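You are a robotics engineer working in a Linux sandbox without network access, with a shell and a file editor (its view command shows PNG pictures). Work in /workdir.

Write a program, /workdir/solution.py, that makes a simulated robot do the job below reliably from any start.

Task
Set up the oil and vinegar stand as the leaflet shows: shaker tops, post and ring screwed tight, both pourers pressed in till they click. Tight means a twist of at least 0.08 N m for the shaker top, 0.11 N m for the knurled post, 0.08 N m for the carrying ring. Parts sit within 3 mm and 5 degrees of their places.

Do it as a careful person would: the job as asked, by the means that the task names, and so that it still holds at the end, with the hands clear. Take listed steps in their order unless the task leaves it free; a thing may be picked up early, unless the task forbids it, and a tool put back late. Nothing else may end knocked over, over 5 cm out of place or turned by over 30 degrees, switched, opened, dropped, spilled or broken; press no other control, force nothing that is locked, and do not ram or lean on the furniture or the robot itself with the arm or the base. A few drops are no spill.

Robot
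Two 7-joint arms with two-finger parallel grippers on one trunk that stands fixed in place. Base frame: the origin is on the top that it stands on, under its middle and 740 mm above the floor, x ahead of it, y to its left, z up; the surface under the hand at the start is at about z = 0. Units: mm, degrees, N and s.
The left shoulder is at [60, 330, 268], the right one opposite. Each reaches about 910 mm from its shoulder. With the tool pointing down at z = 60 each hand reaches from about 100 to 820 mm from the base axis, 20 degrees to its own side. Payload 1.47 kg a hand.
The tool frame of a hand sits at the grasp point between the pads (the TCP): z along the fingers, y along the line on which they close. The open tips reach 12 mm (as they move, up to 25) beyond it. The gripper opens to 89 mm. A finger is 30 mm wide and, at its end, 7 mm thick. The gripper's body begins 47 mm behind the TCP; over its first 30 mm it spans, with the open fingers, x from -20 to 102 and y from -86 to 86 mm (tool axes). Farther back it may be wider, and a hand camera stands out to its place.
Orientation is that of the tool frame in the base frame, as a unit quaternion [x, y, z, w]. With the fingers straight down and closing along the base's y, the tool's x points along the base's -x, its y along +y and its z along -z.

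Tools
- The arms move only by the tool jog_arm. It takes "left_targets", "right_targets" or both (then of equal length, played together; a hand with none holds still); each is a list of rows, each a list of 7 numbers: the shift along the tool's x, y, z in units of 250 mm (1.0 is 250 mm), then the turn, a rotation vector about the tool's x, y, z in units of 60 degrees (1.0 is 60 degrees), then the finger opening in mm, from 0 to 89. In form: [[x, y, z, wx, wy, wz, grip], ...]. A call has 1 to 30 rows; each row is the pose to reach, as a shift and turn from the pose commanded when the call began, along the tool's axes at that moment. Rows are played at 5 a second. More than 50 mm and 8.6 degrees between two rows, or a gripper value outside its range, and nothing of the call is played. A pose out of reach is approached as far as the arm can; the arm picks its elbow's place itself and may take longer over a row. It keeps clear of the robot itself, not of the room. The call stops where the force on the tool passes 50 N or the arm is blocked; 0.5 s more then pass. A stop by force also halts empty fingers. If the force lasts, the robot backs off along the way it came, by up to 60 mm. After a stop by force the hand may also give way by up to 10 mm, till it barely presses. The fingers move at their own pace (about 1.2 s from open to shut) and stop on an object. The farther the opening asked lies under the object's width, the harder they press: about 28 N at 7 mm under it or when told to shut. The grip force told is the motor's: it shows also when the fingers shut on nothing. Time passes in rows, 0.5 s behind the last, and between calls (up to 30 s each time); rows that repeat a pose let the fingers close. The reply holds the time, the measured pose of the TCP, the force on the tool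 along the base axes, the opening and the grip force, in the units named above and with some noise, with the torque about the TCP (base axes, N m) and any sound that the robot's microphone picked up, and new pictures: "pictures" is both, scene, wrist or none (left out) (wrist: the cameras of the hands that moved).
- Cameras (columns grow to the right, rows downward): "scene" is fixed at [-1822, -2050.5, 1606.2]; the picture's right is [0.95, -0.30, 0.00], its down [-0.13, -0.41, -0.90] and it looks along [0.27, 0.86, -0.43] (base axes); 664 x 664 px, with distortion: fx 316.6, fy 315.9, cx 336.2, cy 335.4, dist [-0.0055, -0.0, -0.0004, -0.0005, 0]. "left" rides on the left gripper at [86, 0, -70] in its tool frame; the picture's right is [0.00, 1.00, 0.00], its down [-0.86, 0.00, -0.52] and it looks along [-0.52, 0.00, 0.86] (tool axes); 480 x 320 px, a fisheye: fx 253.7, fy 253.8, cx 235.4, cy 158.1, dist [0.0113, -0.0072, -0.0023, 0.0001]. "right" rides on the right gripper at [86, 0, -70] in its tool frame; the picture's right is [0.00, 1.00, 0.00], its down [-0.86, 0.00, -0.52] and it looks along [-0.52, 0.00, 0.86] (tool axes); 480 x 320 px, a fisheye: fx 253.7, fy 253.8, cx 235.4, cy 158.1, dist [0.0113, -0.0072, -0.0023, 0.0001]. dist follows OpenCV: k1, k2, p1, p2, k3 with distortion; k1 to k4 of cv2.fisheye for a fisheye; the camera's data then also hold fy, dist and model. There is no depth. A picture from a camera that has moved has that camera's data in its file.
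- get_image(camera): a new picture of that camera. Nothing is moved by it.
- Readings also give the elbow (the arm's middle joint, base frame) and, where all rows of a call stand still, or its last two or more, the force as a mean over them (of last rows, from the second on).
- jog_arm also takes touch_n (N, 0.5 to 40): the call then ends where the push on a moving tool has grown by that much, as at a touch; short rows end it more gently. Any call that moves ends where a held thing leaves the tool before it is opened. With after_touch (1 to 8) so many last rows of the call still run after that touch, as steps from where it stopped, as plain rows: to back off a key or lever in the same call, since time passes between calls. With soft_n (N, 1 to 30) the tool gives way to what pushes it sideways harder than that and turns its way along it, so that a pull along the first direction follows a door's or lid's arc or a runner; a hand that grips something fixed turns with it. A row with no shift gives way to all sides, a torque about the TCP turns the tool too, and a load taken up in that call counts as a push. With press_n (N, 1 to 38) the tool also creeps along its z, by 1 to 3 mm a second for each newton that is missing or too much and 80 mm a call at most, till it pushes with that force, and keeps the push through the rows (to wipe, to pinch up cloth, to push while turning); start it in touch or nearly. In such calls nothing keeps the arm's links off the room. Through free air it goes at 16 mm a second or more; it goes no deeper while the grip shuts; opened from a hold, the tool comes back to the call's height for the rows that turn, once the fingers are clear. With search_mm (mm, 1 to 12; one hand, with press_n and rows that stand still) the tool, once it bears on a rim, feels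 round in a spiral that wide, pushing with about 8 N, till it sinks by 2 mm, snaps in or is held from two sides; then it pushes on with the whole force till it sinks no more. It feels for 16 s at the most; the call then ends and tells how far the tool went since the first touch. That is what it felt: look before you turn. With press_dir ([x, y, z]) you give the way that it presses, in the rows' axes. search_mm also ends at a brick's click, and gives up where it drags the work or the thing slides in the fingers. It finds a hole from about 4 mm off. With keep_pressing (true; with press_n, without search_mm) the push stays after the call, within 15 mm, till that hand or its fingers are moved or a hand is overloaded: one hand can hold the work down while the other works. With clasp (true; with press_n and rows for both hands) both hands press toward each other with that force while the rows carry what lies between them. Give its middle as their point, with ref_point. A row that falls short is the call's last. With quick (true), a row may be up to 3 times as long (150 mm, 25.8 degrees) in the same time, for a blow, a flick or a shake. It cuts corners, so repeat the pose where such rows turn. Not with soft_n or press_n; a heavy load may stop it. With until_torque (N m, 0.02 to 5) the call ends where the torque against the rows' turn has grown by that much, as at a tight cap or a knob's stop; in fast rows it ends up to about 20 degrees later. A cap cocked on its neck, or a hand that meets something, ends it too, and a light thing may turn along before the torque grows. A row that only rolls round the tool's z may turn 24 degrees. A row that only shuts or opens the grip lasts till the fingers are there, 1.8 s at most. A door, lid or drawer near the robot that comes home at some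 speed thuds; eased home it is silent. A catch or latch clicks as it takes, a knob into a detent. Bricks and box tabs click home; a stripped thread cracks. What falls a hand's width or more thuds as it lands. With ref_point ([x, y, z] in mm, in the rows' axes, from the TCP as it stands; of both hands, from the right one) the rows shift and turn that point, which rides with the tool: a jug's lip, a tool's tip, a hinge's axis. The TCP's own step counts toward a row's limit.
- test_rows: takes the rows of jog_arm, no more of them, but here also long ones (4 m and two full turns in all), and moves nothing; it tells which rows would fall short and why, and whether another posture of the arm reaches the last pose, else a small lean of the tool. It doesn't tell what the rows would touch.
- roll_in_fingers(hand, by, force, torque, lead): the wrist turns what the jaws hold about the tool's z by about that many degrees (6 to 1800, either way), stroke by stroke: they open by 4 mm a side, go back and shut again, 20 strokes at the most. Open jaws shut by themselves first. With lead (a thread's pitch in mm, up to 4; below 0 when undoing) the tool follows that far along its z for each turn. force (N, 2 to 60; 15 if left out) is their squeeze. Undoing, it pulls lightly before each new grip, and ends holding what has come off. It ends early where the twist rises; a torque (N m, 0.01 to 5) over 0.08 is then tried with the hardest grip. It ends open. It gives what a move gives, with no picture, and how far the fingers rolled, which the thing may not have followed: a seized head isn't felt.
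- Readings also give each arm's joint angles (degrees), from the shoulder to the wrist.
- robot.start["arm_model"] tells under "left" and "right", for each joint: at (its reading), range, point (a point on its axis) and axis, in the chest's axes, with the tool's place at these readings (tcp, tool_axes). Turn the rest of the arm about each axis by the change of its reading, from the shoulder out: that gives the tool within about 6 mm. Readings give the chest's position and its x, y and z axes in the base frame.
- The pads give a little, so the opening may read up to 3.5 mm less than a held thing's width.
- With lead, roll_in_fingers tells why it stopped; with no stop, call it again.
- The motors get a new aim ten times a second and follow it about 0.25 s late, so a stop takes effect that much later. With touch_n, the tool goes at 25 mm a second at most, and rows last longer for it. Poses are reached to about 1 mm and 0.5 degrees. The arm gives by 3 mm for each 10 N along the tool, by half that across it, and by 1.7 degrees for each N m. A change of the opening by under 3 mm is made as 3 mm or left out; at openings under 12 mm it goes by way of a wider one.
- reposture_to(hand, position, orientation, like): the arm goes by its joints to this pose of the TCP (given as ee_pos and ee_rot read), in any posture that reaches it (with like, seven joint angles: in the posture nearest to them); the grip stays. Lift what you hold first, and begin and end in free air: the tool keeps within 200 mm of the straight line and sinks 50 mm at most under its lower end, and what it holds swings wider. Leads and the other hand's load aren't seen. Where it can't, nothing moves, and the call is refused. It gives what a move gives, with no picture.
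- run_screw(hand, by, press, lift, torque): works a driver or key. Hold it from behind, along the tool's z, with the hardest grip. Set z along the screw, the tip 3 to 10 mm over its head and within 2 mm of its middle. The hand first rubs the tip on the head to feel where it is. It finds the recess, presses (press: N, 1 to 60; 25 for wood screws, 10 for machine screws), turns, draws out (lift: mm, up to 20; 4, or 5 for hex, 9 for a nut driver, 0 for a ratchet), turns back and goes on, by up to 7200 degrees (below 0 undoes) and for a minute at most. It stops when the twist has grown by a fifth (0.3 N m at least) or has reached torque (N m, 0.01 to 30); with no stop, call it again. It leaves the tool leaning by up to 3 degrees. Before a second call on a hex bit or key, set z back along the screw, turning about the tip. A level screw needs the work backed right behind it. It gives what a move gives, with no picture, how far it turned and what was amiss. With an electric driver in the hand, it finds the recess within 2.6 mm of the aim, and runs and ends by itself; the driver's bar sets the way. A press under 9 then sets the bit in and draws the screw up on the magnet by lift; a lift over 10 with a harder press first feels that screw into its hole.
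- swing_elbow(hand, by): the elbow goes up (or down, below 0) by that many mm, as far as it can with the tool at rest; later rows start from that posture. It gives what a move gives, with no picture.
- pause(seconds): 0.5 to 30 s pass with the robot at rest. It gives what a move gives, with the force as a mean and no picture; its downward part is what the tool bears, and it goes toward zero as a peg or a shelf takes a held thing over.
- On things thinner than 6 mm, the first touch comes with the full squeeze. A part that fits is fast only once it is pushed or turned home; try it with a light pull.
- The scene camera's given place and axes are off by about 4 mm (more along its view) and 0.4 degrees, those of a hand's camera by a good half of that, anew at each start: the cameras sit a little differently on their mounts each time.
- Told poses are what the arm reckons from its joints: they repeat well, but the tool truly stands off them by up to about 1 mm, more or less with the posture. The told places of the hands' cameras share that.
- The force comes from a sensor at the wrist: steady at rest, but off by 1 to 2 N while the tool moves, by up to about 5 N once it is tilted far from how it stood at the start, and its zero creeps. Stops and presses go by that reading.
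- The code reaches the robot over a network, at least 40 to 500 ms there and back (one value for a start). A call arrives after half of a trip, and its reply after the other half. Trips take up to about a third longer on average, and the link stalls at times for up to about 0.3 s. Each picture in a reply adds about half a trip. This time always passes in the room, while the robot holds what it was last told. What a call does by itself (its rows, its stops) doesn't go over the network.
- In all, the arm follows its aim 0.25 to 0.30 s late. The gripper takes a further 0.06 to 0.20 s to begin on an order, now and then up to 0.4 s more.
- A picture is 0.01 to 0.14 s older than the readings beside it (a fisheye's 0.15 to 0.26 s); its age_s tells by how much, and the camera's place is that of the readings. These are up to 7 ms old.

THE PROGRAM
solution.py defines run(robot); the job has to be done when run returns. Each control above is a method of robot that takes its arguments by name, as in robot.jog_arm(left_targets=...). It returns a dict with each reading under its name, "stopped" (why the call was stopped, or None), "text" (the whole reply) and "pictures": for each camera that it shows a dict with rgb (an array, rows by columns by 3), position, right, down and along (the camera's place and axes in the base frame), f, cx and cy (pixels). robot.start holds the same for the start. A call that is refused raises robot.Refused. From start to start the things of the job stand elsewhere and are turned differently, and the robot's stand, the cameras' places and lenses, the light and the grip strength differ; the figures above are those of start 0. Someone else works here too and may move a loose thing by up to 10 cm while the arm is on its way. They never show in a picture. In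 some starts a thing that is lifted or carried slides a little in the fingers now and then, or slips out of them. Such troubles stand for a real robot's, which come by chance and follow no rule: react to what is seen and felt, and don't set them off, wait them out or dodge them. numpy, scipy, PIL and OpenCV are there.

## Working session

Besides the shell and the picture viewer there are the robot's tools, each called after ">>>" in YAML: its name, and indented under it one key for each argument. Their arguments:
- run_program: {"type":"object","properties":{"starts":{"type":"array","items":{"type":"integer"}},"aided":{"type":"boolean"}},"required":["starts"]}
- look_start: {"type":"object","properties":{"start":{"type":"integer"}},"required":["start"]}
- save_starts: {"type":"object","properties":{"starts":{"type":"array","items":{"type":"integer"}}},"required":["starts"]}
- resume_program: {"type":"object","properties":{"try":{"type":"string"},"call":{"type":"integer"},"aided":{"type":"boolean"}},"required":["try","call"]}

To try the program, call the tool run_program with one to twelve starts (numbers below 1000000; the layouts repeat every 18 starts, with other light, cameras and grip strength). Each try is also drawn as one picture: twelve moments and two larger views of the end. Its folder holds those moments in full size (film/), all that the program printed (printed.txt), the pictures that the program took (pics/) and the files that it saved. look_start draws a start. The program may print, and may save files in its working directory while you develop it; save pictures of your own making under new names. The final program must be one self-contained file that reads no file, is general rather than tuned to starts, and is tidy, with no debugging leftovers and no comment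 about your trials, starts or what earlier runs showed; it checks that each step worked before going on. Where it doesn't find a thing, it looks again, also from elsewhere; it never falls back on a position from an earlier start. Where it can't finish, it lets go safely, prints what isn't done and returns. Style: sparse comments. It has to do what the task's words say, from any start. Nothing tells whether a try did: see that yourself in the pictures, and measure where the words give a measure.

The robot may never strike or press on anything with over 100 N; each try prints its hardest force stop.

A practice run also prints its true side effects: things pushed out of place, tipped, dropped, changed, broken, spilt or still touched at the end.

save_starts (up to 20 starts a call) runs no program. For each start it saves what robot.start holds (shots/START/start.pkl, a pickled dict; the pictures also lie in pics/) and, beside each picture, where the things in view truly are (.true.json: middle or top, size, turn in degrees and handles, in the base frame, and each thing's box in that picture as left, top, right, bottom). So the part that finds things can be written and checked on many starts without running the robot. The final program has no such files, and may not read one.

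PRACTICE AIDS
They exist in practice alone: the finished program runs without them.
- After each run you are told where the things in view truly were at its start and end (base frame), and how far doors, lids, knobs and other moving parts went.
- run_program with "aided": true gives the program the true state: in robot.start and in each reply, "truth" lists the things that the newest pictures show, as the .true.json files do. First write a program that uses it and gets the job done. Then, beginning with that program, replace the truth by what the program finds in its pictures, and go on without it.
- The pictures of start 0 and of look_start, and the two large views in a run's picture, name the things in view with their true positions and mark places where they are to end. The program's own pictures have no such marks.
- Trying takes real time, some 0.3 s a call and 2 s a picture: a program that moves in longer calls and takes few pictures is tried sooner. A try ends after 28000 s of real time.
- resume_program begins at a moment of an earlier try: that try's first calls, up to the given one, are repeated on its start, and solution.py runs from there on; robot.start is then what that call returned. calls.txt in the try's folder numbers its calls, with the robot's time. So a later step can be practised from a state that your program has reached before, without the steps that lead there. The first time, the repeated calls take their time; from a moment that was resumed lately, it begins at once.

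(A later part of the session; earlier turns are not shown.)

```bash
cd /workdir && wc -l src/* dev/* 2>/dev/null | tail -40; cat src/a_geom.py src/b_shapes.py
```

```text
     79 src/a_geom.py
    168 src/b_shapes.py
    168 src/c_arm.py
    124 src/d_view.py
     82 src/e_parts.py
    204 src/f_cell.py
     95 src/h_sight.py
    229 src/j_job.py
     43 dev/aid.py
     12 dev/aid_detect.py
     52 dev/base.py
      2 dev/build.sh
     27 dev/cam.py
     19 dev/dims.py
     17 dev/dims2.py
     15 dev/dims3.py
     25 dev/e1.py
     45 dev/ex.py
     40 dev/feas.py
     22 dev/fing.py
     33 dev/joint.py
     44 dev/kin.py
      2 dev/last.sh
      0 dev/lib
     25 dev/load.py
      2 dev/mk.sh
     12 dev/mont.py
     27 dev/t1.py
     10 dev/t2.py
     22 dev/t3.py
      7 dev/truthpose.py
     21 dev/why.py
     19 dev/world.py
   1692 total
"""Sets up the oil and vinegar stand: finds the parts with the hand cameras, then fits them in the leaflet's order."""
from collections import namedtuple

import cv2
import numpy as np
from scipy.sparse.csgraph import dijkstra
from scipy.spatial.distance import cdist
from scipy.spatial.transform import Rotation

HANDS = ('left', 'right')
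OPEN = 89.0
UP = np.array([0, 0, 1.])
RNG = np.random.default_rng(0)


class Trouble(Exception):
    """A step did not go as planned."""


# ---------------------------------------------------------------- poses (4 x 4, mm and degrees)

def unit(v):
    return v / (np.linalg.norm(v, axis=-1, keepdims=True) + 1e-12)


def frame(position=(0, 0, 0), turn=(0, 0, 0)):
    position, turn = np.broadcast_arrays(np.asarray(position, float), np.asarray(turn, float))
    T = np.tile(np.eye(4), turn.shape[:-1] + (1, 1))
    T[..., :3, :3] = Rotation.from_rotvec(np.radians(turn).reshape(-1, 3)).as_matrix().reshape(turn.shape + (3,))
    T[..., :3, 3] = position
    return T


def at(x=0, y=0, z=0):
    return frame(np.stack(np.broadcast_arrays(x, y, z), -1))


def rot_y(angle):
    return frame(turn=np.multiply.outer(angle, [0, 1, 0]))


def rot_z(angle):
    return frame(turn=np.multiply.outer(angle, [0, 0, 1]))


def turn_of(T):
    return Rotation.from_matrix(T[..., :3, :3]).as_rotvec(degrees=True)


def inv(T):
    return np.linalg.inv(T)


def apply(T, points):
    return points @ np.swapaxes(T[..., :3, :3], -1, -2) + T[..., None, :3, 3]


def length(v):
    return np.linalg.norm(v, axis=-1)


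def angle_between(a, b):
    return np.degrees(np.arccos(np.clip(np.sum(unit(a) * unit(b), -1), -1, 1)))


def pointing_down(yaw, pitch=0):
    """A positive pitch raises the camera's side of the hand."""
    return rot_z(yaw) @ rot_y(180 + np.asarray(pitch))


def between(A, B, step, angle):
    """Poses on the straight way from A to B, without A."""
    D = inv(A) @ B
    shift, turn = D[:3, 3], turn_of(D)
    n = int(max(length(shift) / step, length(turn) / angle)) + 1
    share = np.arange(1, n + 1)[:, None] / n
    return A @ frame(share * shift, share * turn)


# ---------------------------------------------------------------- shapes

# How a material stands out at its outline: the change of red, green and blue. PLAIN takes any contrast.
PLAIN, YELLOW, RED, DARK, HOLE, UNSEEN = range(6)
TINTS = np.array([[0, 0, 0], [.7, .7, -1.4], [1.4, -.7, -.7], [-.6, -.6, -.6], [-.6, -.6, -.6]])


def slab(x0, x1, y0, y1, z0, z1, tint=PLAIN):
    """A solid is an upright box or cone: middle x, y, z, half sizes, lower and upper radius, tint."""
    return [(x0 + x1) / 2, (y0 + y1) / 2, (z0 + z1) / 2, abs(x1 - x0) / 2, abs(y1 - y0) / 2, (z1 - z0) / 2, 0, 0, tint]


def square(half, z0, z1, tint=PLAIN, x=0, y=0):
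    return slab(x - half, x + half, y - half, y + half, z0, z1, tint)


def drum(r, z0, z1, tint=PLAIN, x=0, y=0):
    return [x, y, (z0 + z1) / 2, 0, 0, (z1 - z0) / 2, r, r, tint]


def cones(outline, tint=PLAIN):
    return [[0, 0, (z0 + z1) / 2, 0, 0, (z1 - z0) / 2, r0, r1, tint] for (r0, z0), (r1, z1) in zip(outline, outline[1:])]


def distance_to(solids, points):
    d = points[:, None] - solids[:, :3]
    radius = solids[:, 6] + (solids[:, 7] - solids[:, 6]) * np.clip(.5 + .5 * d[..., 2] / solids[:, 5], 0, 1)
    dx, dy, dz = np.moveaxis(np.abs(d) - solids[:, 3:6], -1, 0)
    across = np.hypot(np.maximum(dx, 0), np.maximum(dy, 0)) + np.minimum(np.maximum(dx, dy), 0) - radius
    return (np.hypot(np.maximum(across, 0), np.maximum(dz, 0)) + np.minimum(np.maximum(across, dz), 0)).min(-1)


def along_line(a, b, spacing):
    n = max(1, int(length(b - a) / spacing))
    return a + (np.arange(n)[:, None] + .5) / n * (b - a)


def round_about(radius, spacing):
    a = np.linspace(0, 2 * np.pi, max(8, int(2 * np.pi * radius / spacing)), endpoint=False)
    return np.c_[np.cos(a), np.sin(a), 0 * a]


def solid_edges(solid, eye, spacing):
    """Rows of point, direction, outward direction and tint along the edges of a solid that face the eye."""
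    middle, (a, b, c, r0, r1, tint), up = solid[:3], solid[3:], np.array([0, 0, 1.])
    creases, lines = [], []
    if a:
        corners = middle + np.array([[a, b, 0], [-a, b, 0], [-a, -b, 0], [a, -b, 0]])
        for p, q in zip(corners, np.roll(corners, 1, 0)):
            face = unit(np.cross(up, q - p))
            creases += [(along_line(p, q, spacing) + c * end, face, end) for end in (up, -up)]
            creases.append((along_line(p - c * up, p + c * up, spacing), face, unit(p - q)))
    else:
        if r0 == r1:
            ring = round_about(r0, spacing)
            creases += [(middle + r0 * ring + c * end, ring, end) for end in (up, -up)]
        e = eye - middle
        cosine = ((r0 + r1) / 2 + e[2] * (r1 - r0) / (2 * c)) / (np.hypot(*e[:2]) + 1e-9)
        for sign in (1, -1) if abs(cosine) < .98 else ():
            heading = np.arctan2(e[1], e[0]) + sign * np.arccos(cosine)
            side = np.array([np.cos(heading), np.sin(heading), 0])
            p, q = middle - c * up + r0 * side, middle + c * up + r1 * side
            lines.append((along_line(p, q, spacing), unit(q - p), side))
    for points, one, two in creases:
        points, one, two = np.broadcast_arrays(points, one, two)
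        facing = [np.sum((eye - points) * face, 1) > 0 for face in (one, two)]
        keep = facing[0] | facing[1] if tint in (PLAIN, HOLE) else facing[0] ^ facing[1]
        lines.append((points[keep], np.cross(one, two)[keep], one[keep] if tint == HOLE else (one + two)[keep]))
    return [np.hstack(np.broadcast_arrays(*line, TINTS[int(tint)])) for line in lines]


class Thing:
    """A rigid thing made of solids, and perhaps a hoop (radius, wire radius, height) in its x-z plane.
    It may ride on a host. Its pose is None while it is not found."""
    host = hoop = None

    def __init__(self, name, solids, pose=None):
        self.name, self.solids, self.local, hoop = name, np.array(solids, float), pose, self.hoop
        self.hull = self.solids
        if hoop:
            outer = hoop[0] + hoop[1]
            self.hull = np.vstack([self.solids, slab(-outer, outer, -hoop[1], hoop[1], hoop[2] - outer, hoop[2] + outer)])
        half = self.hull[:, 3:6] + self.hull[:, 6:8].max(1, keepdims=True) * [1, 1, 0]
        self.low, self.high = (self.hull[:, :3] - half).min(0), (self.hull[:, :3] + half).max(0)
        ring = round_about(16, 2 * np.pi)
        self.shell = np.array([np.vstack([
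            s[:3] + ring * (s[6] + k * (s[7] - s[6])) + ring / np.abs(ring).max(1, keepdims=True) * s[3:6] + [0, 0, (2 * k - 1) * s[5]]
            for k in (0, .5, 1)]) for s in self.hull])

    @property
    def pose(self):
        if self.host is None:
            return self.local
        return None if self.host.pose is None else self.host.pose @ self.local

    @pose.setter
    def pose(self, pose):
        self.local = pose if self.host is None else inv(self.host.pose) @ pose

    def ride_on(self, host):
        pose, self.host = self.pose, host
        self.pose = pose

    @property
    def middle(self):
        return apply(self.pose, (self.low + self.high)[None] / 2)[0]

    def distance(self, points, far=100, solids=None):
        local = apply(inv(self.pose), points.reshape(-1, 3))
        near = ((local > self.low - far) & (local < self.high + far)).all(1)
        d = np.full(len(local), 1e3)
        d[near] = distance_to(self.hull if solids is None else solids, local[near])
        return d.reshape(points.shape[:-1])

    def hides(self, points, eye):
        middle, size = self.middle, length(self.high - self.low) / 2
        way = unit(eye - points)
        nearest = np.sum((middle - points) * way, 1)
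        passing = length(points + nearest[:, None] * way - middle) < size
        steps = np.maximum(nearest[passing, None] - size, 0) + np.linspace(1, 2 * size, int(min(size, 70)))
        hidden = np.zeros(len(points), bool)
        samples = points[passing, None] + steps[..., None] * way[passing, None]
        hidden[passing] = (self.distance(samples, 0, self.solids) < -.3).any(1)
        return hidden

    def edges(self, eye, spacing):
        out = [line for solid in self.solids if solid[8] != UNSEEN for line in solid_edges(solid, eye, spacing)]
        if self.hoop:
            ring = round_about(self.hoop[0], spacing)[:, [0, 2, 1]]
            core, tangent = ring * self.hoop[0] + [0, 0, self.hoop[2]], np.cross(ring, [0, 1, 0])
            for side in np.multiply.outer([1, -1], unit(np.cross(tangent, eye - core))):
                out.append(np.hstack(np.broadcast_arrays(core + self.hoop[1] * side, tangent, side, TINTS[YELLOW])))
        return np.vstack(out)

    def balls(self):
        out = []
        for x, y, z, a, b, c, r0, r1, _ in self.hull:
            r = max(a, b, r0, r1)
            if c > 2:
                out += [[x, y, z + dz, r] for dz in np.linspace(-1, 1, int(c / r) + 1) * max(c - r, 0)]
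        return np.array(out)


def tip_reach(opening):
    """How far the finger tips lie beyond the TCP."""
    return np.sqrt(55 ** 2 - (opening / 2 - 9) ** 2) - 30


FINGER_ENDS = [slab(-14.75, 14.75, side * 44.9, side * 52.5, -6, 12, DARK) for side in (1, -1)]


def hand_solids(opening):
    tip, y = tip_reach(opening), opening / 2
    return [slab(-22, 22, -50, 50, -120, -58)] + [solid for side in (1, -1) for solid in (
        slab(-16.5, 16.5, side * (y - .5), side * (y + 12), tip - 50, tip + 1),
        slab(-20, 20, side * (y + 1), side * (y + 44), tip - 110, tip - 42))]


def hand_balls(opening):
    tip, y = tip_reach(opening), opening / 2
    finger = [[x, y + 3.5, tip - 3.5, 3.5] for x in (-12, 0, 12)]
    finger += [[x, y + 6.5, tip - dz, 7] for x in (-9, 9) for dz in (18, 32, 46)]
    finger += [[0, y + 12, tip - 58, 15], [0, y + 31, tip - 73, 16], [0, 30, -68, 24], [0, 22, -110, 32]]
    body = [[0, 0, -68, 24], [-38, 0, -101, 24], [88, 0, -80, 24], [58, 0, -110, 18], [0, 0, -155, 48],
            [0, 0, -205, 42], [0, 0, -250, 45]]
    return np.vstack([finger, np.multiply(finger, [1, -1, 1, 1]), body])
```

```bash
cd /workdir && cat src/c_arm.py src/d_view.py
```

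```text
# ---------------------------------------------------------------- arms

FOLDED = np.array([0, -45, 0, 125, 0, 100, 0.])


class Arm:
    """One arm's kinematics, with the third joint kept still (at zero the elbow is up), and its jog commands."""

    def __init__(self, robot, side, readings):
        self.robot, self.side, self.readings = robot, side, readings
        model = readings['arm_model'][side]
        chest = at(*readings['chest position'])
        chest[:3, :3] = np.transpose(readings['chest axes'])
        self.zero = np.array(model['at'])
        self.limits = np.array(model['range']) + [4, -4]
        self.limits[5, 0] = 12
        self.points = apply(chest, np.array(model['point']))
        self.axes = unit(np.array(model['axis']) @ chest[:3, :3].T)
        self.cross = np.cross(np.eye(3), self.axes[:, None])
        tool = at(*model['tcp'])
        tool[:3, :3] = np.transpose(model['tool_axes'])
        self.tool = chest @ tool
        self.base = self.points[0] * [1, 1, 0]
        self.aim, self.grip = self.pose, min(self.width, OPEN)
        self.load = self.hold = None
        self.heard = ''
        self.parked = FOLDED

    def read(self, name):
        return np.array(self.readings[f'{self.side}_{name}'], float)

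    @property
    def pose(self):
        return frame(self.read('ee_pos'), Rotation.from_quat(self.read('ee_rot')).as_rotvec(degrees=True))

    @property
    def joints(self):
        return self.read('joint angles')

    @property
    def width(self):
        return float(self.read('width'))

    def forward(self, q):
        """Tool poses, joint points and joint axes for rows of joint angles."""
        a = np.radians(q - self.zero)[:, :, None, None]
        turns = np.eye(3) + np.sin(a) * self.cross + (1 - np.cos(a)) * (self.cross @ self.cross)
        T = np.tile(np.eye(4), (len(q), 1, 1))
        points, axes = np.empty((2, len(q), 7, 3))
        R, t = T[:, :3, :3], T[:, :3, 3]
        for i in range(7):
            points[:, i], axes[:, i] = R @ self.points[i] + t, R @ self.axes[i]
            R[:] = R @ turns[:, i]
            t[:] = points[:, i] - R @ self.points[i]
        return T @ self.tool, points, axes

    def facing(self, points):
        d = points - self.base
        return np.degrees(np.arctan2(d[..., 1], d[..., 0])) * np.sign(self.axes[0, 2])

    def solve(self, poses, seed=None):
        """Joint angles for the poses, and which of the poses are within reach."""
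        poses = poses.reshape(-1, 4, 4)
        q = np.zeros((len(poses), 7)) + ([0, 0, 0, 105, 0, 75, 0] if seed is None else seed)
        if seed is None:
            q[:, 0] = self.facing(poses[:, :3, 3] - 250 * poses[:, :3, 2])
            T, _, axes = self.forward(q)
            D = inv(T) @ poses
            roll = np.degrees(np.arctan2(D[:, 1, 0] - D[:, 0, 1], D[:, 0, 0] + D[:, 1, 1]))
            q[:, 6] = roll * np.sign(np.sum(axes[:, 6] * T[:, :3, 2], 1))
        left = np.arange(len(q))
        for _ in range(25):
            if not len(left):
                break
            T, points, axes = self.forward(q[left])
            miss = np.hstack([(poses[left, :3, 3] - T[:, :3, 3]) / 300, np.radians(turn_of(poses[left] @ inv(T)))])
            J = np.concatenate([np.cross(axes, T[:, None, :3, 3] - points) / 300, axes], 2)
            J[:, 2] = 0
            step = (J @ np.linalg.solve(J.transpose(0, 2, 1) @ J + 2e-3 * np.eye(6), miss[..., None]))[..., 0]
            q[left] += np.degrees(step / np.maximum(1, 2 * np.abs(step).max(1, keepdims=True)))
            left = left[np.abs(miss).max(1) > 5e-4]
        q = (q + 180) % 360 - 180
        ok = self.allows(q)
        ok[left] = False
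        return q, ok

    def allows(self, q):
        return ((q > self.limits[:, 0]) & (q < self.limits[:, 1])).all(-1) & (q[..., 3] > 24)

    def links(self, q):
        """Tool poses, and balls round the upper arm and the forearm."""
        T, points, axes = self.forward(q)
        shoulder, elbow, wrist = points[:, 1], points[:, 3], points[:, 5]
        bend = wrist + axes[:, 4] * np.sum((elbow - wrist) * axes[:, 4], 1, keepdims=True)
        centres = [wrist + (bend - wrist) * k for k in (0, .2, .4, .6, .8, 1)]
        centres += [elbow, points[:, 2], (points[:, 2] + shoulder) / 2, (wrist + T[:, :3, 3] - 247 * T[:, :3, 2]) / 2]
        return T, np.stack(centres, 1), np.array([55, 48, 48, 50, 50, 50, 68, 62, 68, 52.])

    def balls(self, q, opening, load=None):
        T, centres, radii = self.links(q)
        hand = hand_balls(opening) if load is None else np.vstack([hand_balls(opening), load])
        return np.hstack([centres, apply(T, hand[:, :3])]), np.r_[radii, hand[:, 3]]

    def load_balls(self):
        if self.load is None:
            return None
        balls = self.load.balls()
        return np.c_[apply(self.load.local, balls[:, :3]), balls[:, 3]]

    def spill_angle(self, q):
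        if self.load is None or not self.load.spills:
            return np.zeros(len(q))
        return angle_between((self.forward(q)[0] @ self.load.local)[:, :3, 2], UP)

    def levelled(self, q):
        """Postures near to these in which an open vessel in the hand stands upright."""
        if not self.spill_angle(q).any():
            return q
        poses = self.forward(q)[0]
        axis = (poses @ self.load.local)[:, :3, 2]
        righting = frame(turn=unit(np.cross(axis, UP)) * angle_between(axis, UP)[:, None])
        poses[:, :3, :3] = (righting @ poses)[:, :3, :3]
        q, ok = self.solve(poses, q)
        return q[ok]

    def call(self, tool, **options):
        try:
            reply = getattr(self.robot, tool)(**options)
        except self.robot.Refused as refusal:
            raise Trouble(f'{tool} was refused: {refusal}')
        self.readings.update(reply)
        self.heard += str(reply.get('heard', ''))
        return reply

    def jog(self, poses, hold=0, **options):
        """Plays the poses as rows. Returns the reply; only a stop that the options ask for is no trouble."""
        D = inv(self.aim) @ poses
        rows = np.c_[D[:, :3, 3] / 250, turn_of(D) / 60, np.full(len(D), self.grip)].tolist()
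        reply = self.call('jog_arm', pictures='none', **{f'{self.side}_targets': rows + rows[-1:] * hold}, **options)
        short = any('out of reach' in key for key in reply)
        self.aim = self.pose if reply['stopped'] or short or 'press_n' in options else poses[-1]
        if reply['stopped'] and not ('asked' in reply['stopped'] or 'press_n' in options) or short:
            raise Trouble(reply['stopped'] or 'out of reach')
        return reply

    def follow(self, poses, hold=0, **options):
        for start in range(0, len(poses), 26):
            reply = self.jog(poses[start:start + 26], hold if start + 26 >= len(poses) else 0, **options)
            if reply['stopped']:
                break
        return reply

    def straight(self, pose, step=25, hold=0, **options):
        return self.follow(between(self.aim, pose, step, 5), hold, **options)

        self.grip = float(np.clip(opening, 0, OPEN))
        return self.jog(self.aim[None])

    def repose(self, q):
        pose = self.forward(q[None])[0][0]
        reply = self.call('reposture_to', hand=self.side, position=pose[:3, 3].tolist(), like=q.tolist(),
                          orientation=Rotation.from_matrix(pose[:3, :3]).as_quat().tolist())
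        self.aim = self.pose if reply['stopped'] else pose
        if reply['stopped']:
            raise Trouble(reply['stopped'])


# ---------------------------------------------------------------- pictures

def told_pose(picture):
    pose = at(*picture['position'])
    pose[:3, :3] = Rotation.from_matrix(np.transpose([picture[k] for k in ('right', 'down', 'along')])).as_matrix()
    return pose


class View:
    """One fisheye picture, with the camera's pose and the things that stood in its way."""

    def __init__(self, picture, pose, blockers=()):
        self.pose, self.blockers = pose, blockers
        self.focal, self.centre = np.array([picture['f'], picture['fy']]), np.array([picture['cx'], picture['cy']])
        self.lens = np.r_[picture['dist'][::-1], 1]
        self.image = cv2.GaussianBlur(np.asarray(picture['rgb'], np.float32), (0, 0), .6)

    @property
    def eye(self):
        return self.pose[:3, 3]

    def project(self, points):
        p = (points - self.eye) @ self.pose[:3, :3]
        r = np.hypot(p[..., 0], p[..., 1]) + 1e-9
        angle = np.arctan2(r, p[..., 2])
        bent = angle * np.polyval(self.lens, np.minimum(angle, 1.2) ** 2)
        return p[..., :2] * (bent / r)[..., None] * self.focal + self.centre

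    def inside(self, uv, border=3):
        size = np.array(self.image.shape[1::-1]) - 1
        return ((uv > border) & (uv < size - border)).all(-1) & (length((uv - self.centre) / self.focal) < 1.04)

    def sample(self, image, uv):
        uv = uv.astype(np.float32)
        return cv2.remap(image, uv[..., 0], uv[..., 1], cv2.INTER_LINEAR, borderMode=cv2.BORDER_REPLICATE)

    def covered(self, things, grow=2):
        """The pixels that the things cover."""
        mask = np.zeros(self.image.shape[:2], np.uint8)
        for thing in things:
            for points in apply(thing.pose, thing.shell):
                points = points[angle_between(points - self.eye, self.pose[:3, 2]) < 85]
                if len(points) > 2:
                    cv2.fillConvexPoly(mask, cv2.convexHull(np.rint(self.project(points)).astype(np.int32)), 1)
        return cv2.dilate(mask, np.ones((2 * grow + 1,) * 2, np.uint8)) > 0

    def visible_edges(self, thing, others):
        spacing = max(1.5, length(thing.middle - self.eye) / 80)
        edges = thing.edges(apply(inv(thing.pose), self.eye[None])[0], spacing)
        world = apply(thing.pose, edges[:, :3])
        keep = self.inside(self.project(world))
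        for blocker in [thing, *self.blockers, *others]:
            keep[keep] = ~blocker.hides(world[keep], self.eye)
        return edges[keep]

    def across_edges(self, pose, edges, reach):
        """Where the edge points fall, their outward normals, and the contrast at half-pixel steps along these."""
        points, tangents, outward, tints = np.hsplit(edges, 4)
        uv, ahead, out = self.project(apply(pose, np.stack([points, points + .2 * tangents, points + .2 * outward])))
        normals = unit(ahead - uv) @ [[0, 1], [-1, 0]]
        normals *= np.sign(np.sum(normals * (out - uv), 1, keepdims=True))
        offsets = np.arange(-reach - .5, reach + .75, .5)
        colours = self.sample(self.image, uv[:, None] + offsets[:, None] * normals[:, None])
        drop = colours[:, :-2] - colours[:, 2:]
        return uv, normals, np.where(tints.any(1)[:, None], np.sum(drop * tints[:, None], -1).clip(0), length(drop))


def nearest_edge(contrast):
    """Offset in pixels and contrast of the best peak near the middle of each row."""
    n, size = contrast.shape
    offsets = (np.arange(size) - size // 2) / 2
    peak = np.zeros((n, size))
    middle = contrast[:, 1:-1]
    peak[:, 1:-1] = middle * ((middle >= contrast[:, :-2]) & (middle > contrast[:, 2:]))
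    best = np.clip(np.argmax(np.sqrt(peak) * np.exp(-offsets ** 2 / 4), 1), 1, size - 2)
    a, b, c = (contrast[np.arange(n), best + k] for k in (-1, 0, 1))
    return offsets[best] + np.clip((c - a) / (4 * (2 * b - a - c) + 1e-6), -.3, .3), peak[np.arange(n), best]


def fit(thing, views, sigma, pivot=None, others=()):
    """Moves the thing, by shifts and turns of about sigma in the pivot's axes, till its edges meet the pictures'.
    Returns the share of its visible edges that found one."""
    pivot = at(*thing.middle) if pivot is None else pivot
    start, sigma, move = inv(pivot) @ thing.pose, np.array(sigma, float), np.zeros(6)

    def posed(moves):
        return pivot @ frame(moves[..., :3] * sigma[:3], moves[..., 3:] * sigma[3:]) @ start

    def measure(reach):
        slopes, contrasts = [], []
        for view, edges in seen:
            uv, normals, contrast = view.across_edges(thing.pose, edges, reach)
            shifted = view.project(apply(posed(move + .01 * np.eye(6)), edges[:, :3]))
            slopes.append(np.sum((shifted - uv) * normals, -1).T / .01)
            contrasts.append(contrast)
        return np.vstack(slopes), np.vstack(contrasts)

    for spread in (1.1, .3):
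        seen = [(view, edges) for view in views if len(edges := view.visible_edges(thing, others))]
        if sum(len(edges) for _, edges in seen) < 12:
            return 0.
        slopes, contrast = measure(40)
        some = RNG.permutation(len(slopes))[:350]
        slopes, contrast = slopes[some] * spread, contrast[some] / (contrast[some] + 20)
        scale, best = np.sqrt(np.mean(np.sum(slopes ** 2, 1))), np.zeros((1, 6))
        for share in (1, .35, .12):
            blur = np.clip(.5 * share * scale, 1, 5)
            score = cv2.GaussianBlur(contrast, (0, 1), blur) - .7 * cv2.GaussianBlur(contrast, (0, 1), 3 * blur + 4)
            trials = np.vstack([best, best[RNG.integers(len(best), size=1200)] + share * RNG.normal(size=(1200, 6))])
            columns = np.clip(np.rint(2 * trials @ slopes.T + 80).astype(int), 0, 160)
            merit = score[np.arange(len(slopes)), columns].mean(1) - .001 * np.sum((move + spread * trials) ** 2, 1)
            best = trials[np.argsort(-merit)[:10]]
        move = move + spread * best[0]
        thing.pose = posed(move)
    for _ in range(4):
        slopes, contrast = measure(3)
        offset, strength = nearest_edge(contrast)
        weight = strength / (strength + 15) / (1 + (offset / .6) ** 2) ** 2
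        weighted = slopes.T * weight
        move = move + np.linalg.solve(weighted @ slopes + np.eye(6), weighted @ offset - move)
        thing.pose = posed(move)
    return float(np.mean((np.abs(offset) < 1) & (strength > 7)))
```

```bash
cd /workdir && cat src/e_parts.py src/h_sight.py
```

```text
# ---------------------------------------------------------------- the things of the job

# A part is gripped at spot, where it is width wide, with the finger tips depth beyond that point.
# Pitch 0 is a hand that comes down the spot's z axis; one that comes from the side sits higher by shift.
Hold = namedtuple('Hold', 'spot width depth shift pitches')
FROM_ABOVE = (0, 15, -15, 30, -30, 45, 60, 75, 90, 105)
ANY_WAY = (0, 30, -30, 45, -45, 60, -60, 75, -75, 90, -90, 105, -105, 120, -120, 135, -135, 150, -150, 180)


class Part(Thing):
    """A part with z along its axis. The first hold serves to fit it, the others only to move it."""
    rolls = spins = np.arange(0, 360, 15)
    turns = travel = 0
    spills = False

    def __init__(self, name):
        super().__init__(name, self.solids)
        self.turned = 0


class Shaker(Part):
    solids = [square(17.05, 0, 45.9), drum(12.2, 45.9, 57), drum(9.6, 56, 57, HOLE)]
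    holds = [Hold(at(z=37), 34, 9, 0, FROM_ABOVE), Hold(at(z=25), 34, 9, 0, ANY_WAY)]
    rolls = spins = np.arange(0, 360, 90)
    rests = [at(), at(z=17) @ rot_y(90)]
    overlap, spills = 16, True


class Top(Part):
    solids = [drum(16, 0, 15), drum(12, 15, 17, UNSEEN)]
    holds = [Hold(at(z=9), 32.8, 5, 0, FROM_ABOVE), Hold(at(z=8), 32.8, 6, 0, ANY_WAY)]
    rests = [at(), at(z=16.5) @ rot_y(90), at(z=17) @ rot_y(180)]
    overlap, turns, travel, twist = 4, 1.5, 5, holds[0]


class Post(Part):
    solids = [drum(8.6, 0, 14, YELLOW), drum(5.8, 14, 106, YELLOW), drum(9.9, 106, 129.5, YELLOW),
              drum(3.1, 129.5, 139.5, YELLOW)]
    holds = [Hold(at(z=118), 20, 9, 0, FROM_ABOVE), Hold(at(z=70), 12, 7, 0, ANY_WAY)]
    rests = [at(z=9) @ rot_y(89.4)]
    overlap, turns, travel, twist = 7, 3, 4, holds[0]


class Ring(Part):
    solids, hoop = [drum(8.7, 0, 13.5, YELLOW), drum(5, 13.5, 18, UNSEEN)], (16.9, 2.8, 36)
    holds = [Hold(at(z=36), 40.7, 6, -5, (98, 90, 82, 105)), Hold(at(z=7), 17.6, 7, -9, ANY_WAY),
             Hold(frame([0, 0, 28], [-8, 0, 0]) @ rot_y(90), 57, 6, 0, (90, -90))]
    rolls = np.array([90, 270])
    rests = [at(z=10.6) @ rot_y(98) @ rot_z(90)]
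    overlap, turns, travel, twist = 6, 3, 4, Hold(at(z=36), 6.5, 4, 0, ())


class Bottle(Part):
    solids = [drum(22.4, 0, 70), *cones([(22.4, 70), (20.8, 81), (16.1, 89), (10.75, 95)]), drum(10.75, 95, 116),
              drum(8.6, 115, 116, HOLE)]
    holds = [Hold(at(z=106), 22, 8, 6, FROM_ABOVE), Hold(at(z=55), 45.5, 12, 0, ANY_WAY)]
    rests = [at(), at(z=23) @ rot_y(90)]
    overlap, spills = 20, True


class Pourer(Part):
    solids = [*cones([(5.6, 0), (7.8, 17.4)], RED), drum(10.9, 17.4, 28.5), *cones([(3.6, 28.5), (1.5, 62)])]
    holds = [Hold(at(z=23), 21.6, 8, 11, (90, 82, 98, 75, 105)), Hold(at(z=23), 21.6, 8, 0, ANY_WAY),
             Hold(at(z=31) @ rot_y(90), 62, 8, 0, (0, 180))]
    rests = [at(z=11) @ rot_y(90)]
    overlap, travel = 15, 1


SQUARE_SEATS = [(-45.5, -36.2), (45.5, -36.2)]
ROUND_SEATS = [(-58.2, 30), (58.2, 30)]
STUD = (0, 12)
PLINTH = [slab(-100, 100, -70, 70, 17.8, 18.8), slab(-99, 99, -69, 69, 0, 17, UNSEEN),
          drum(3.5, 19, 31.5, YELLOW, *STUD),
          *(square(20.2, 19, 36.2, YELLOW, *xy) for xy in SQUARE_SEATS),
          *(drum(26.5, 19, 40.2, YELLOW, *xy) for xy in ROUND_SEATS)]
BLOCK = [slab(-100, 100, -28, 28, 0, 20, RED)]
LEAFLET = [slab(-210, 210, 0, 1, 0, 305), slab(-209, 209, 2, 100, 0, 290, UNSEEN)]
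LEAFLET_LEAN = frame([0, -95, 0], [-29.5, 0, 0])
MAST = [drum(52, 0, 45), drum(38, 45, 92), slab(-105, 72, -25, 25, 90, 110),
        *(slab(-60 - z / 4, 42 - z / 4.5, -20, 20, z, z + 130) for z in range(110, 900, 130))]


# ---------------------------------------------------------------- looking

class Sight:
    """Takes pictures and keeps the poses of the cell's things up to date."""

    def __init__(self, cell):
        self.cell = cell
        self.told = {arm: inv(arm.pose) @ told_pose(cell.readings['pictures'][arm.side]) for arm in cell.arms}
        self.mounts, self.finger_views, self.last = {}, {arm: [] for arm in cell.arms}, {}
        for arm in cell.arms:
            self.take_in(arm, cell.readings['pictures'][arm.side])

    def calibrate(self, arm, picture):
        """Finds where the camera truly sits from the outline of the open fingers."""
        views, fingers = self.finger_views[arm], Thing('fingers', FINGER_ENDS, at())
        views.append(View(picture, self.told[arm]))
        fit(fingers, views, [2, 2, 3.5, .2, .2, .2], self.told[arm])
        self.mounts[arm] = inv(fingers.pose) @ self.told[arm]

    def take_in(self, arm, picture):
        if arm not in self.mounts or arm.width > OPEN - 1 and len(self.finger_views[arm]) < 5:
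            self.calibrate(arm, picture)
        blockers = [Thing('hand', hand_solids(arm.width), arm.pose), self.cell.trunk]
        for each in self.cell.arms:
            centres, radii = each.balls(each.joints[None], each.width)
            solids = [drum(r, z - r, z + r, PLAIN, x, y) for (x, y, z), r in zip(centres[0], radii)]
            blockers.append(Thing('arm', solids[:10] if each is arm else solids, at()))
        self.last[arm] = View(picture, arm.pose @ self.mounts[arm], blockers)
        return self.last[arm]

    def look(self, arm):
        arm.call('pause', seconds=.5)
        return self.take_in(arm, arm.robot.get_image(camera=arm.side)['pictures'][arm.side])

    def refit(self, thing, view, sigma, pivot=None):
        """Corrects the thing's pose from the picture, and tells whether it was seen there."""
        before = thing.pose
        support = fit(thing, [view], sigma, pivot, [other for other in self.cell.found() if other is not thing])
        if support < .4:
            thing.pose = before
        return support >= .4

    def best_view(self, need):
        """The arm and joint angles that show the most of what is needed for the least travel."""
        cell, n, options = self.cell, 300, []
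        loaded = [arm for arm in cell.arms if arm.load]
        for arm in loaded or cell.arms:
            if cell.wall[:3].any():
                places = SPOTS[RNG.choice(len(need), n, p=need / need.sum())] + RNG.normal([0, 0, 300], [130, 130, 60], (n, 3))
            else:
                places = RNG.uniform([270, -130, 350], [400, 130, 420], (n, 3))
            turns = pointing_down(0, RNG.uniform(-25, 0, n)) if not loaded else at(*-arm.pose[:3, 3]) @ arm.pose
            poses = frame(places) @ rot_z(RNG.uniform(0, 360, n)) @ turns
            q, ok = arm.solve(poses)
            ok[ok] = cell.gaps(arm, q[ok], OPEN, arm.load_balls(), cell.other(arm).parked) > 30
            view = self.last[arm]
            spots = apply(view.pose @ inv(poses[ok] @ self.mounts[arm]), SPOTS)
            gain = quality(view, spots, view.blockers[:1]) @ need
            effort = 120 + np.abs(q[ok] - arm.joints).max(1) + np.abs(cell.other(arm).joints - cell.other(arm).parked).max()
            options += zip(gain / effort, [arm] * n, q[ok])
        if not options:
            raise Trouble('no place to look from')
        return max(options, key=lambda option: option[0])[1:]

    def search(self, centre, spread):
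        """Looks from place to place, first round the centre, till all things are found."""
        cell, views = self.cell, []
        need = np.exp(-(length(SPOTS - centre * [1, 1, 0]) / spread) ** 2 / 2) + .01
        for _ in range(24):
            missing = [thing for thing in cell.things if thing.local is None]
            cell.floor = max([0] + [265 if thing.name == 'leaflet' else thing.high[2] for thing in missing])
            if not missing:
                return
            to_wall = SPOTS @ cell.wall[:3] + cell.wall[3]
            need *= np.where((to_wall > 100) & (to_wall < 1100), 1, .1)
            arm, joints = self.best_view(need)
            if arm.load is None and arm.grip < OPEN:
                arm.set_grip(OPEN)
            cell.take_turn(arm, joints)
            views.append(self.look(arm))
            need *= 1 - .8 * quality(views[-1], SPOTS, [*views[-1].blockers, *cell.found()])
            self.detect(views)
        raise Trouble('not found: ' + ', '.join(thing.name for thing in missing))


SPOTS = np.mgrid[20:900:40, -620:640:40, 0:1].reshape(3, -1).T


def quality(view, points, things):
    """How well the view shows the points, from 0 to 1."""
    uv = view.project(points)
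    hidden = view.sample(view.covered(things).astype(np.float32), uv.reshape(-1, len(SPOTS), 2)).reshape(uv.shape[:-1])
    return view.inside(uv, 12) * (1 - hidden) * np.clip((750 - length(points - view.eye)) / 350, .05, 1)
```

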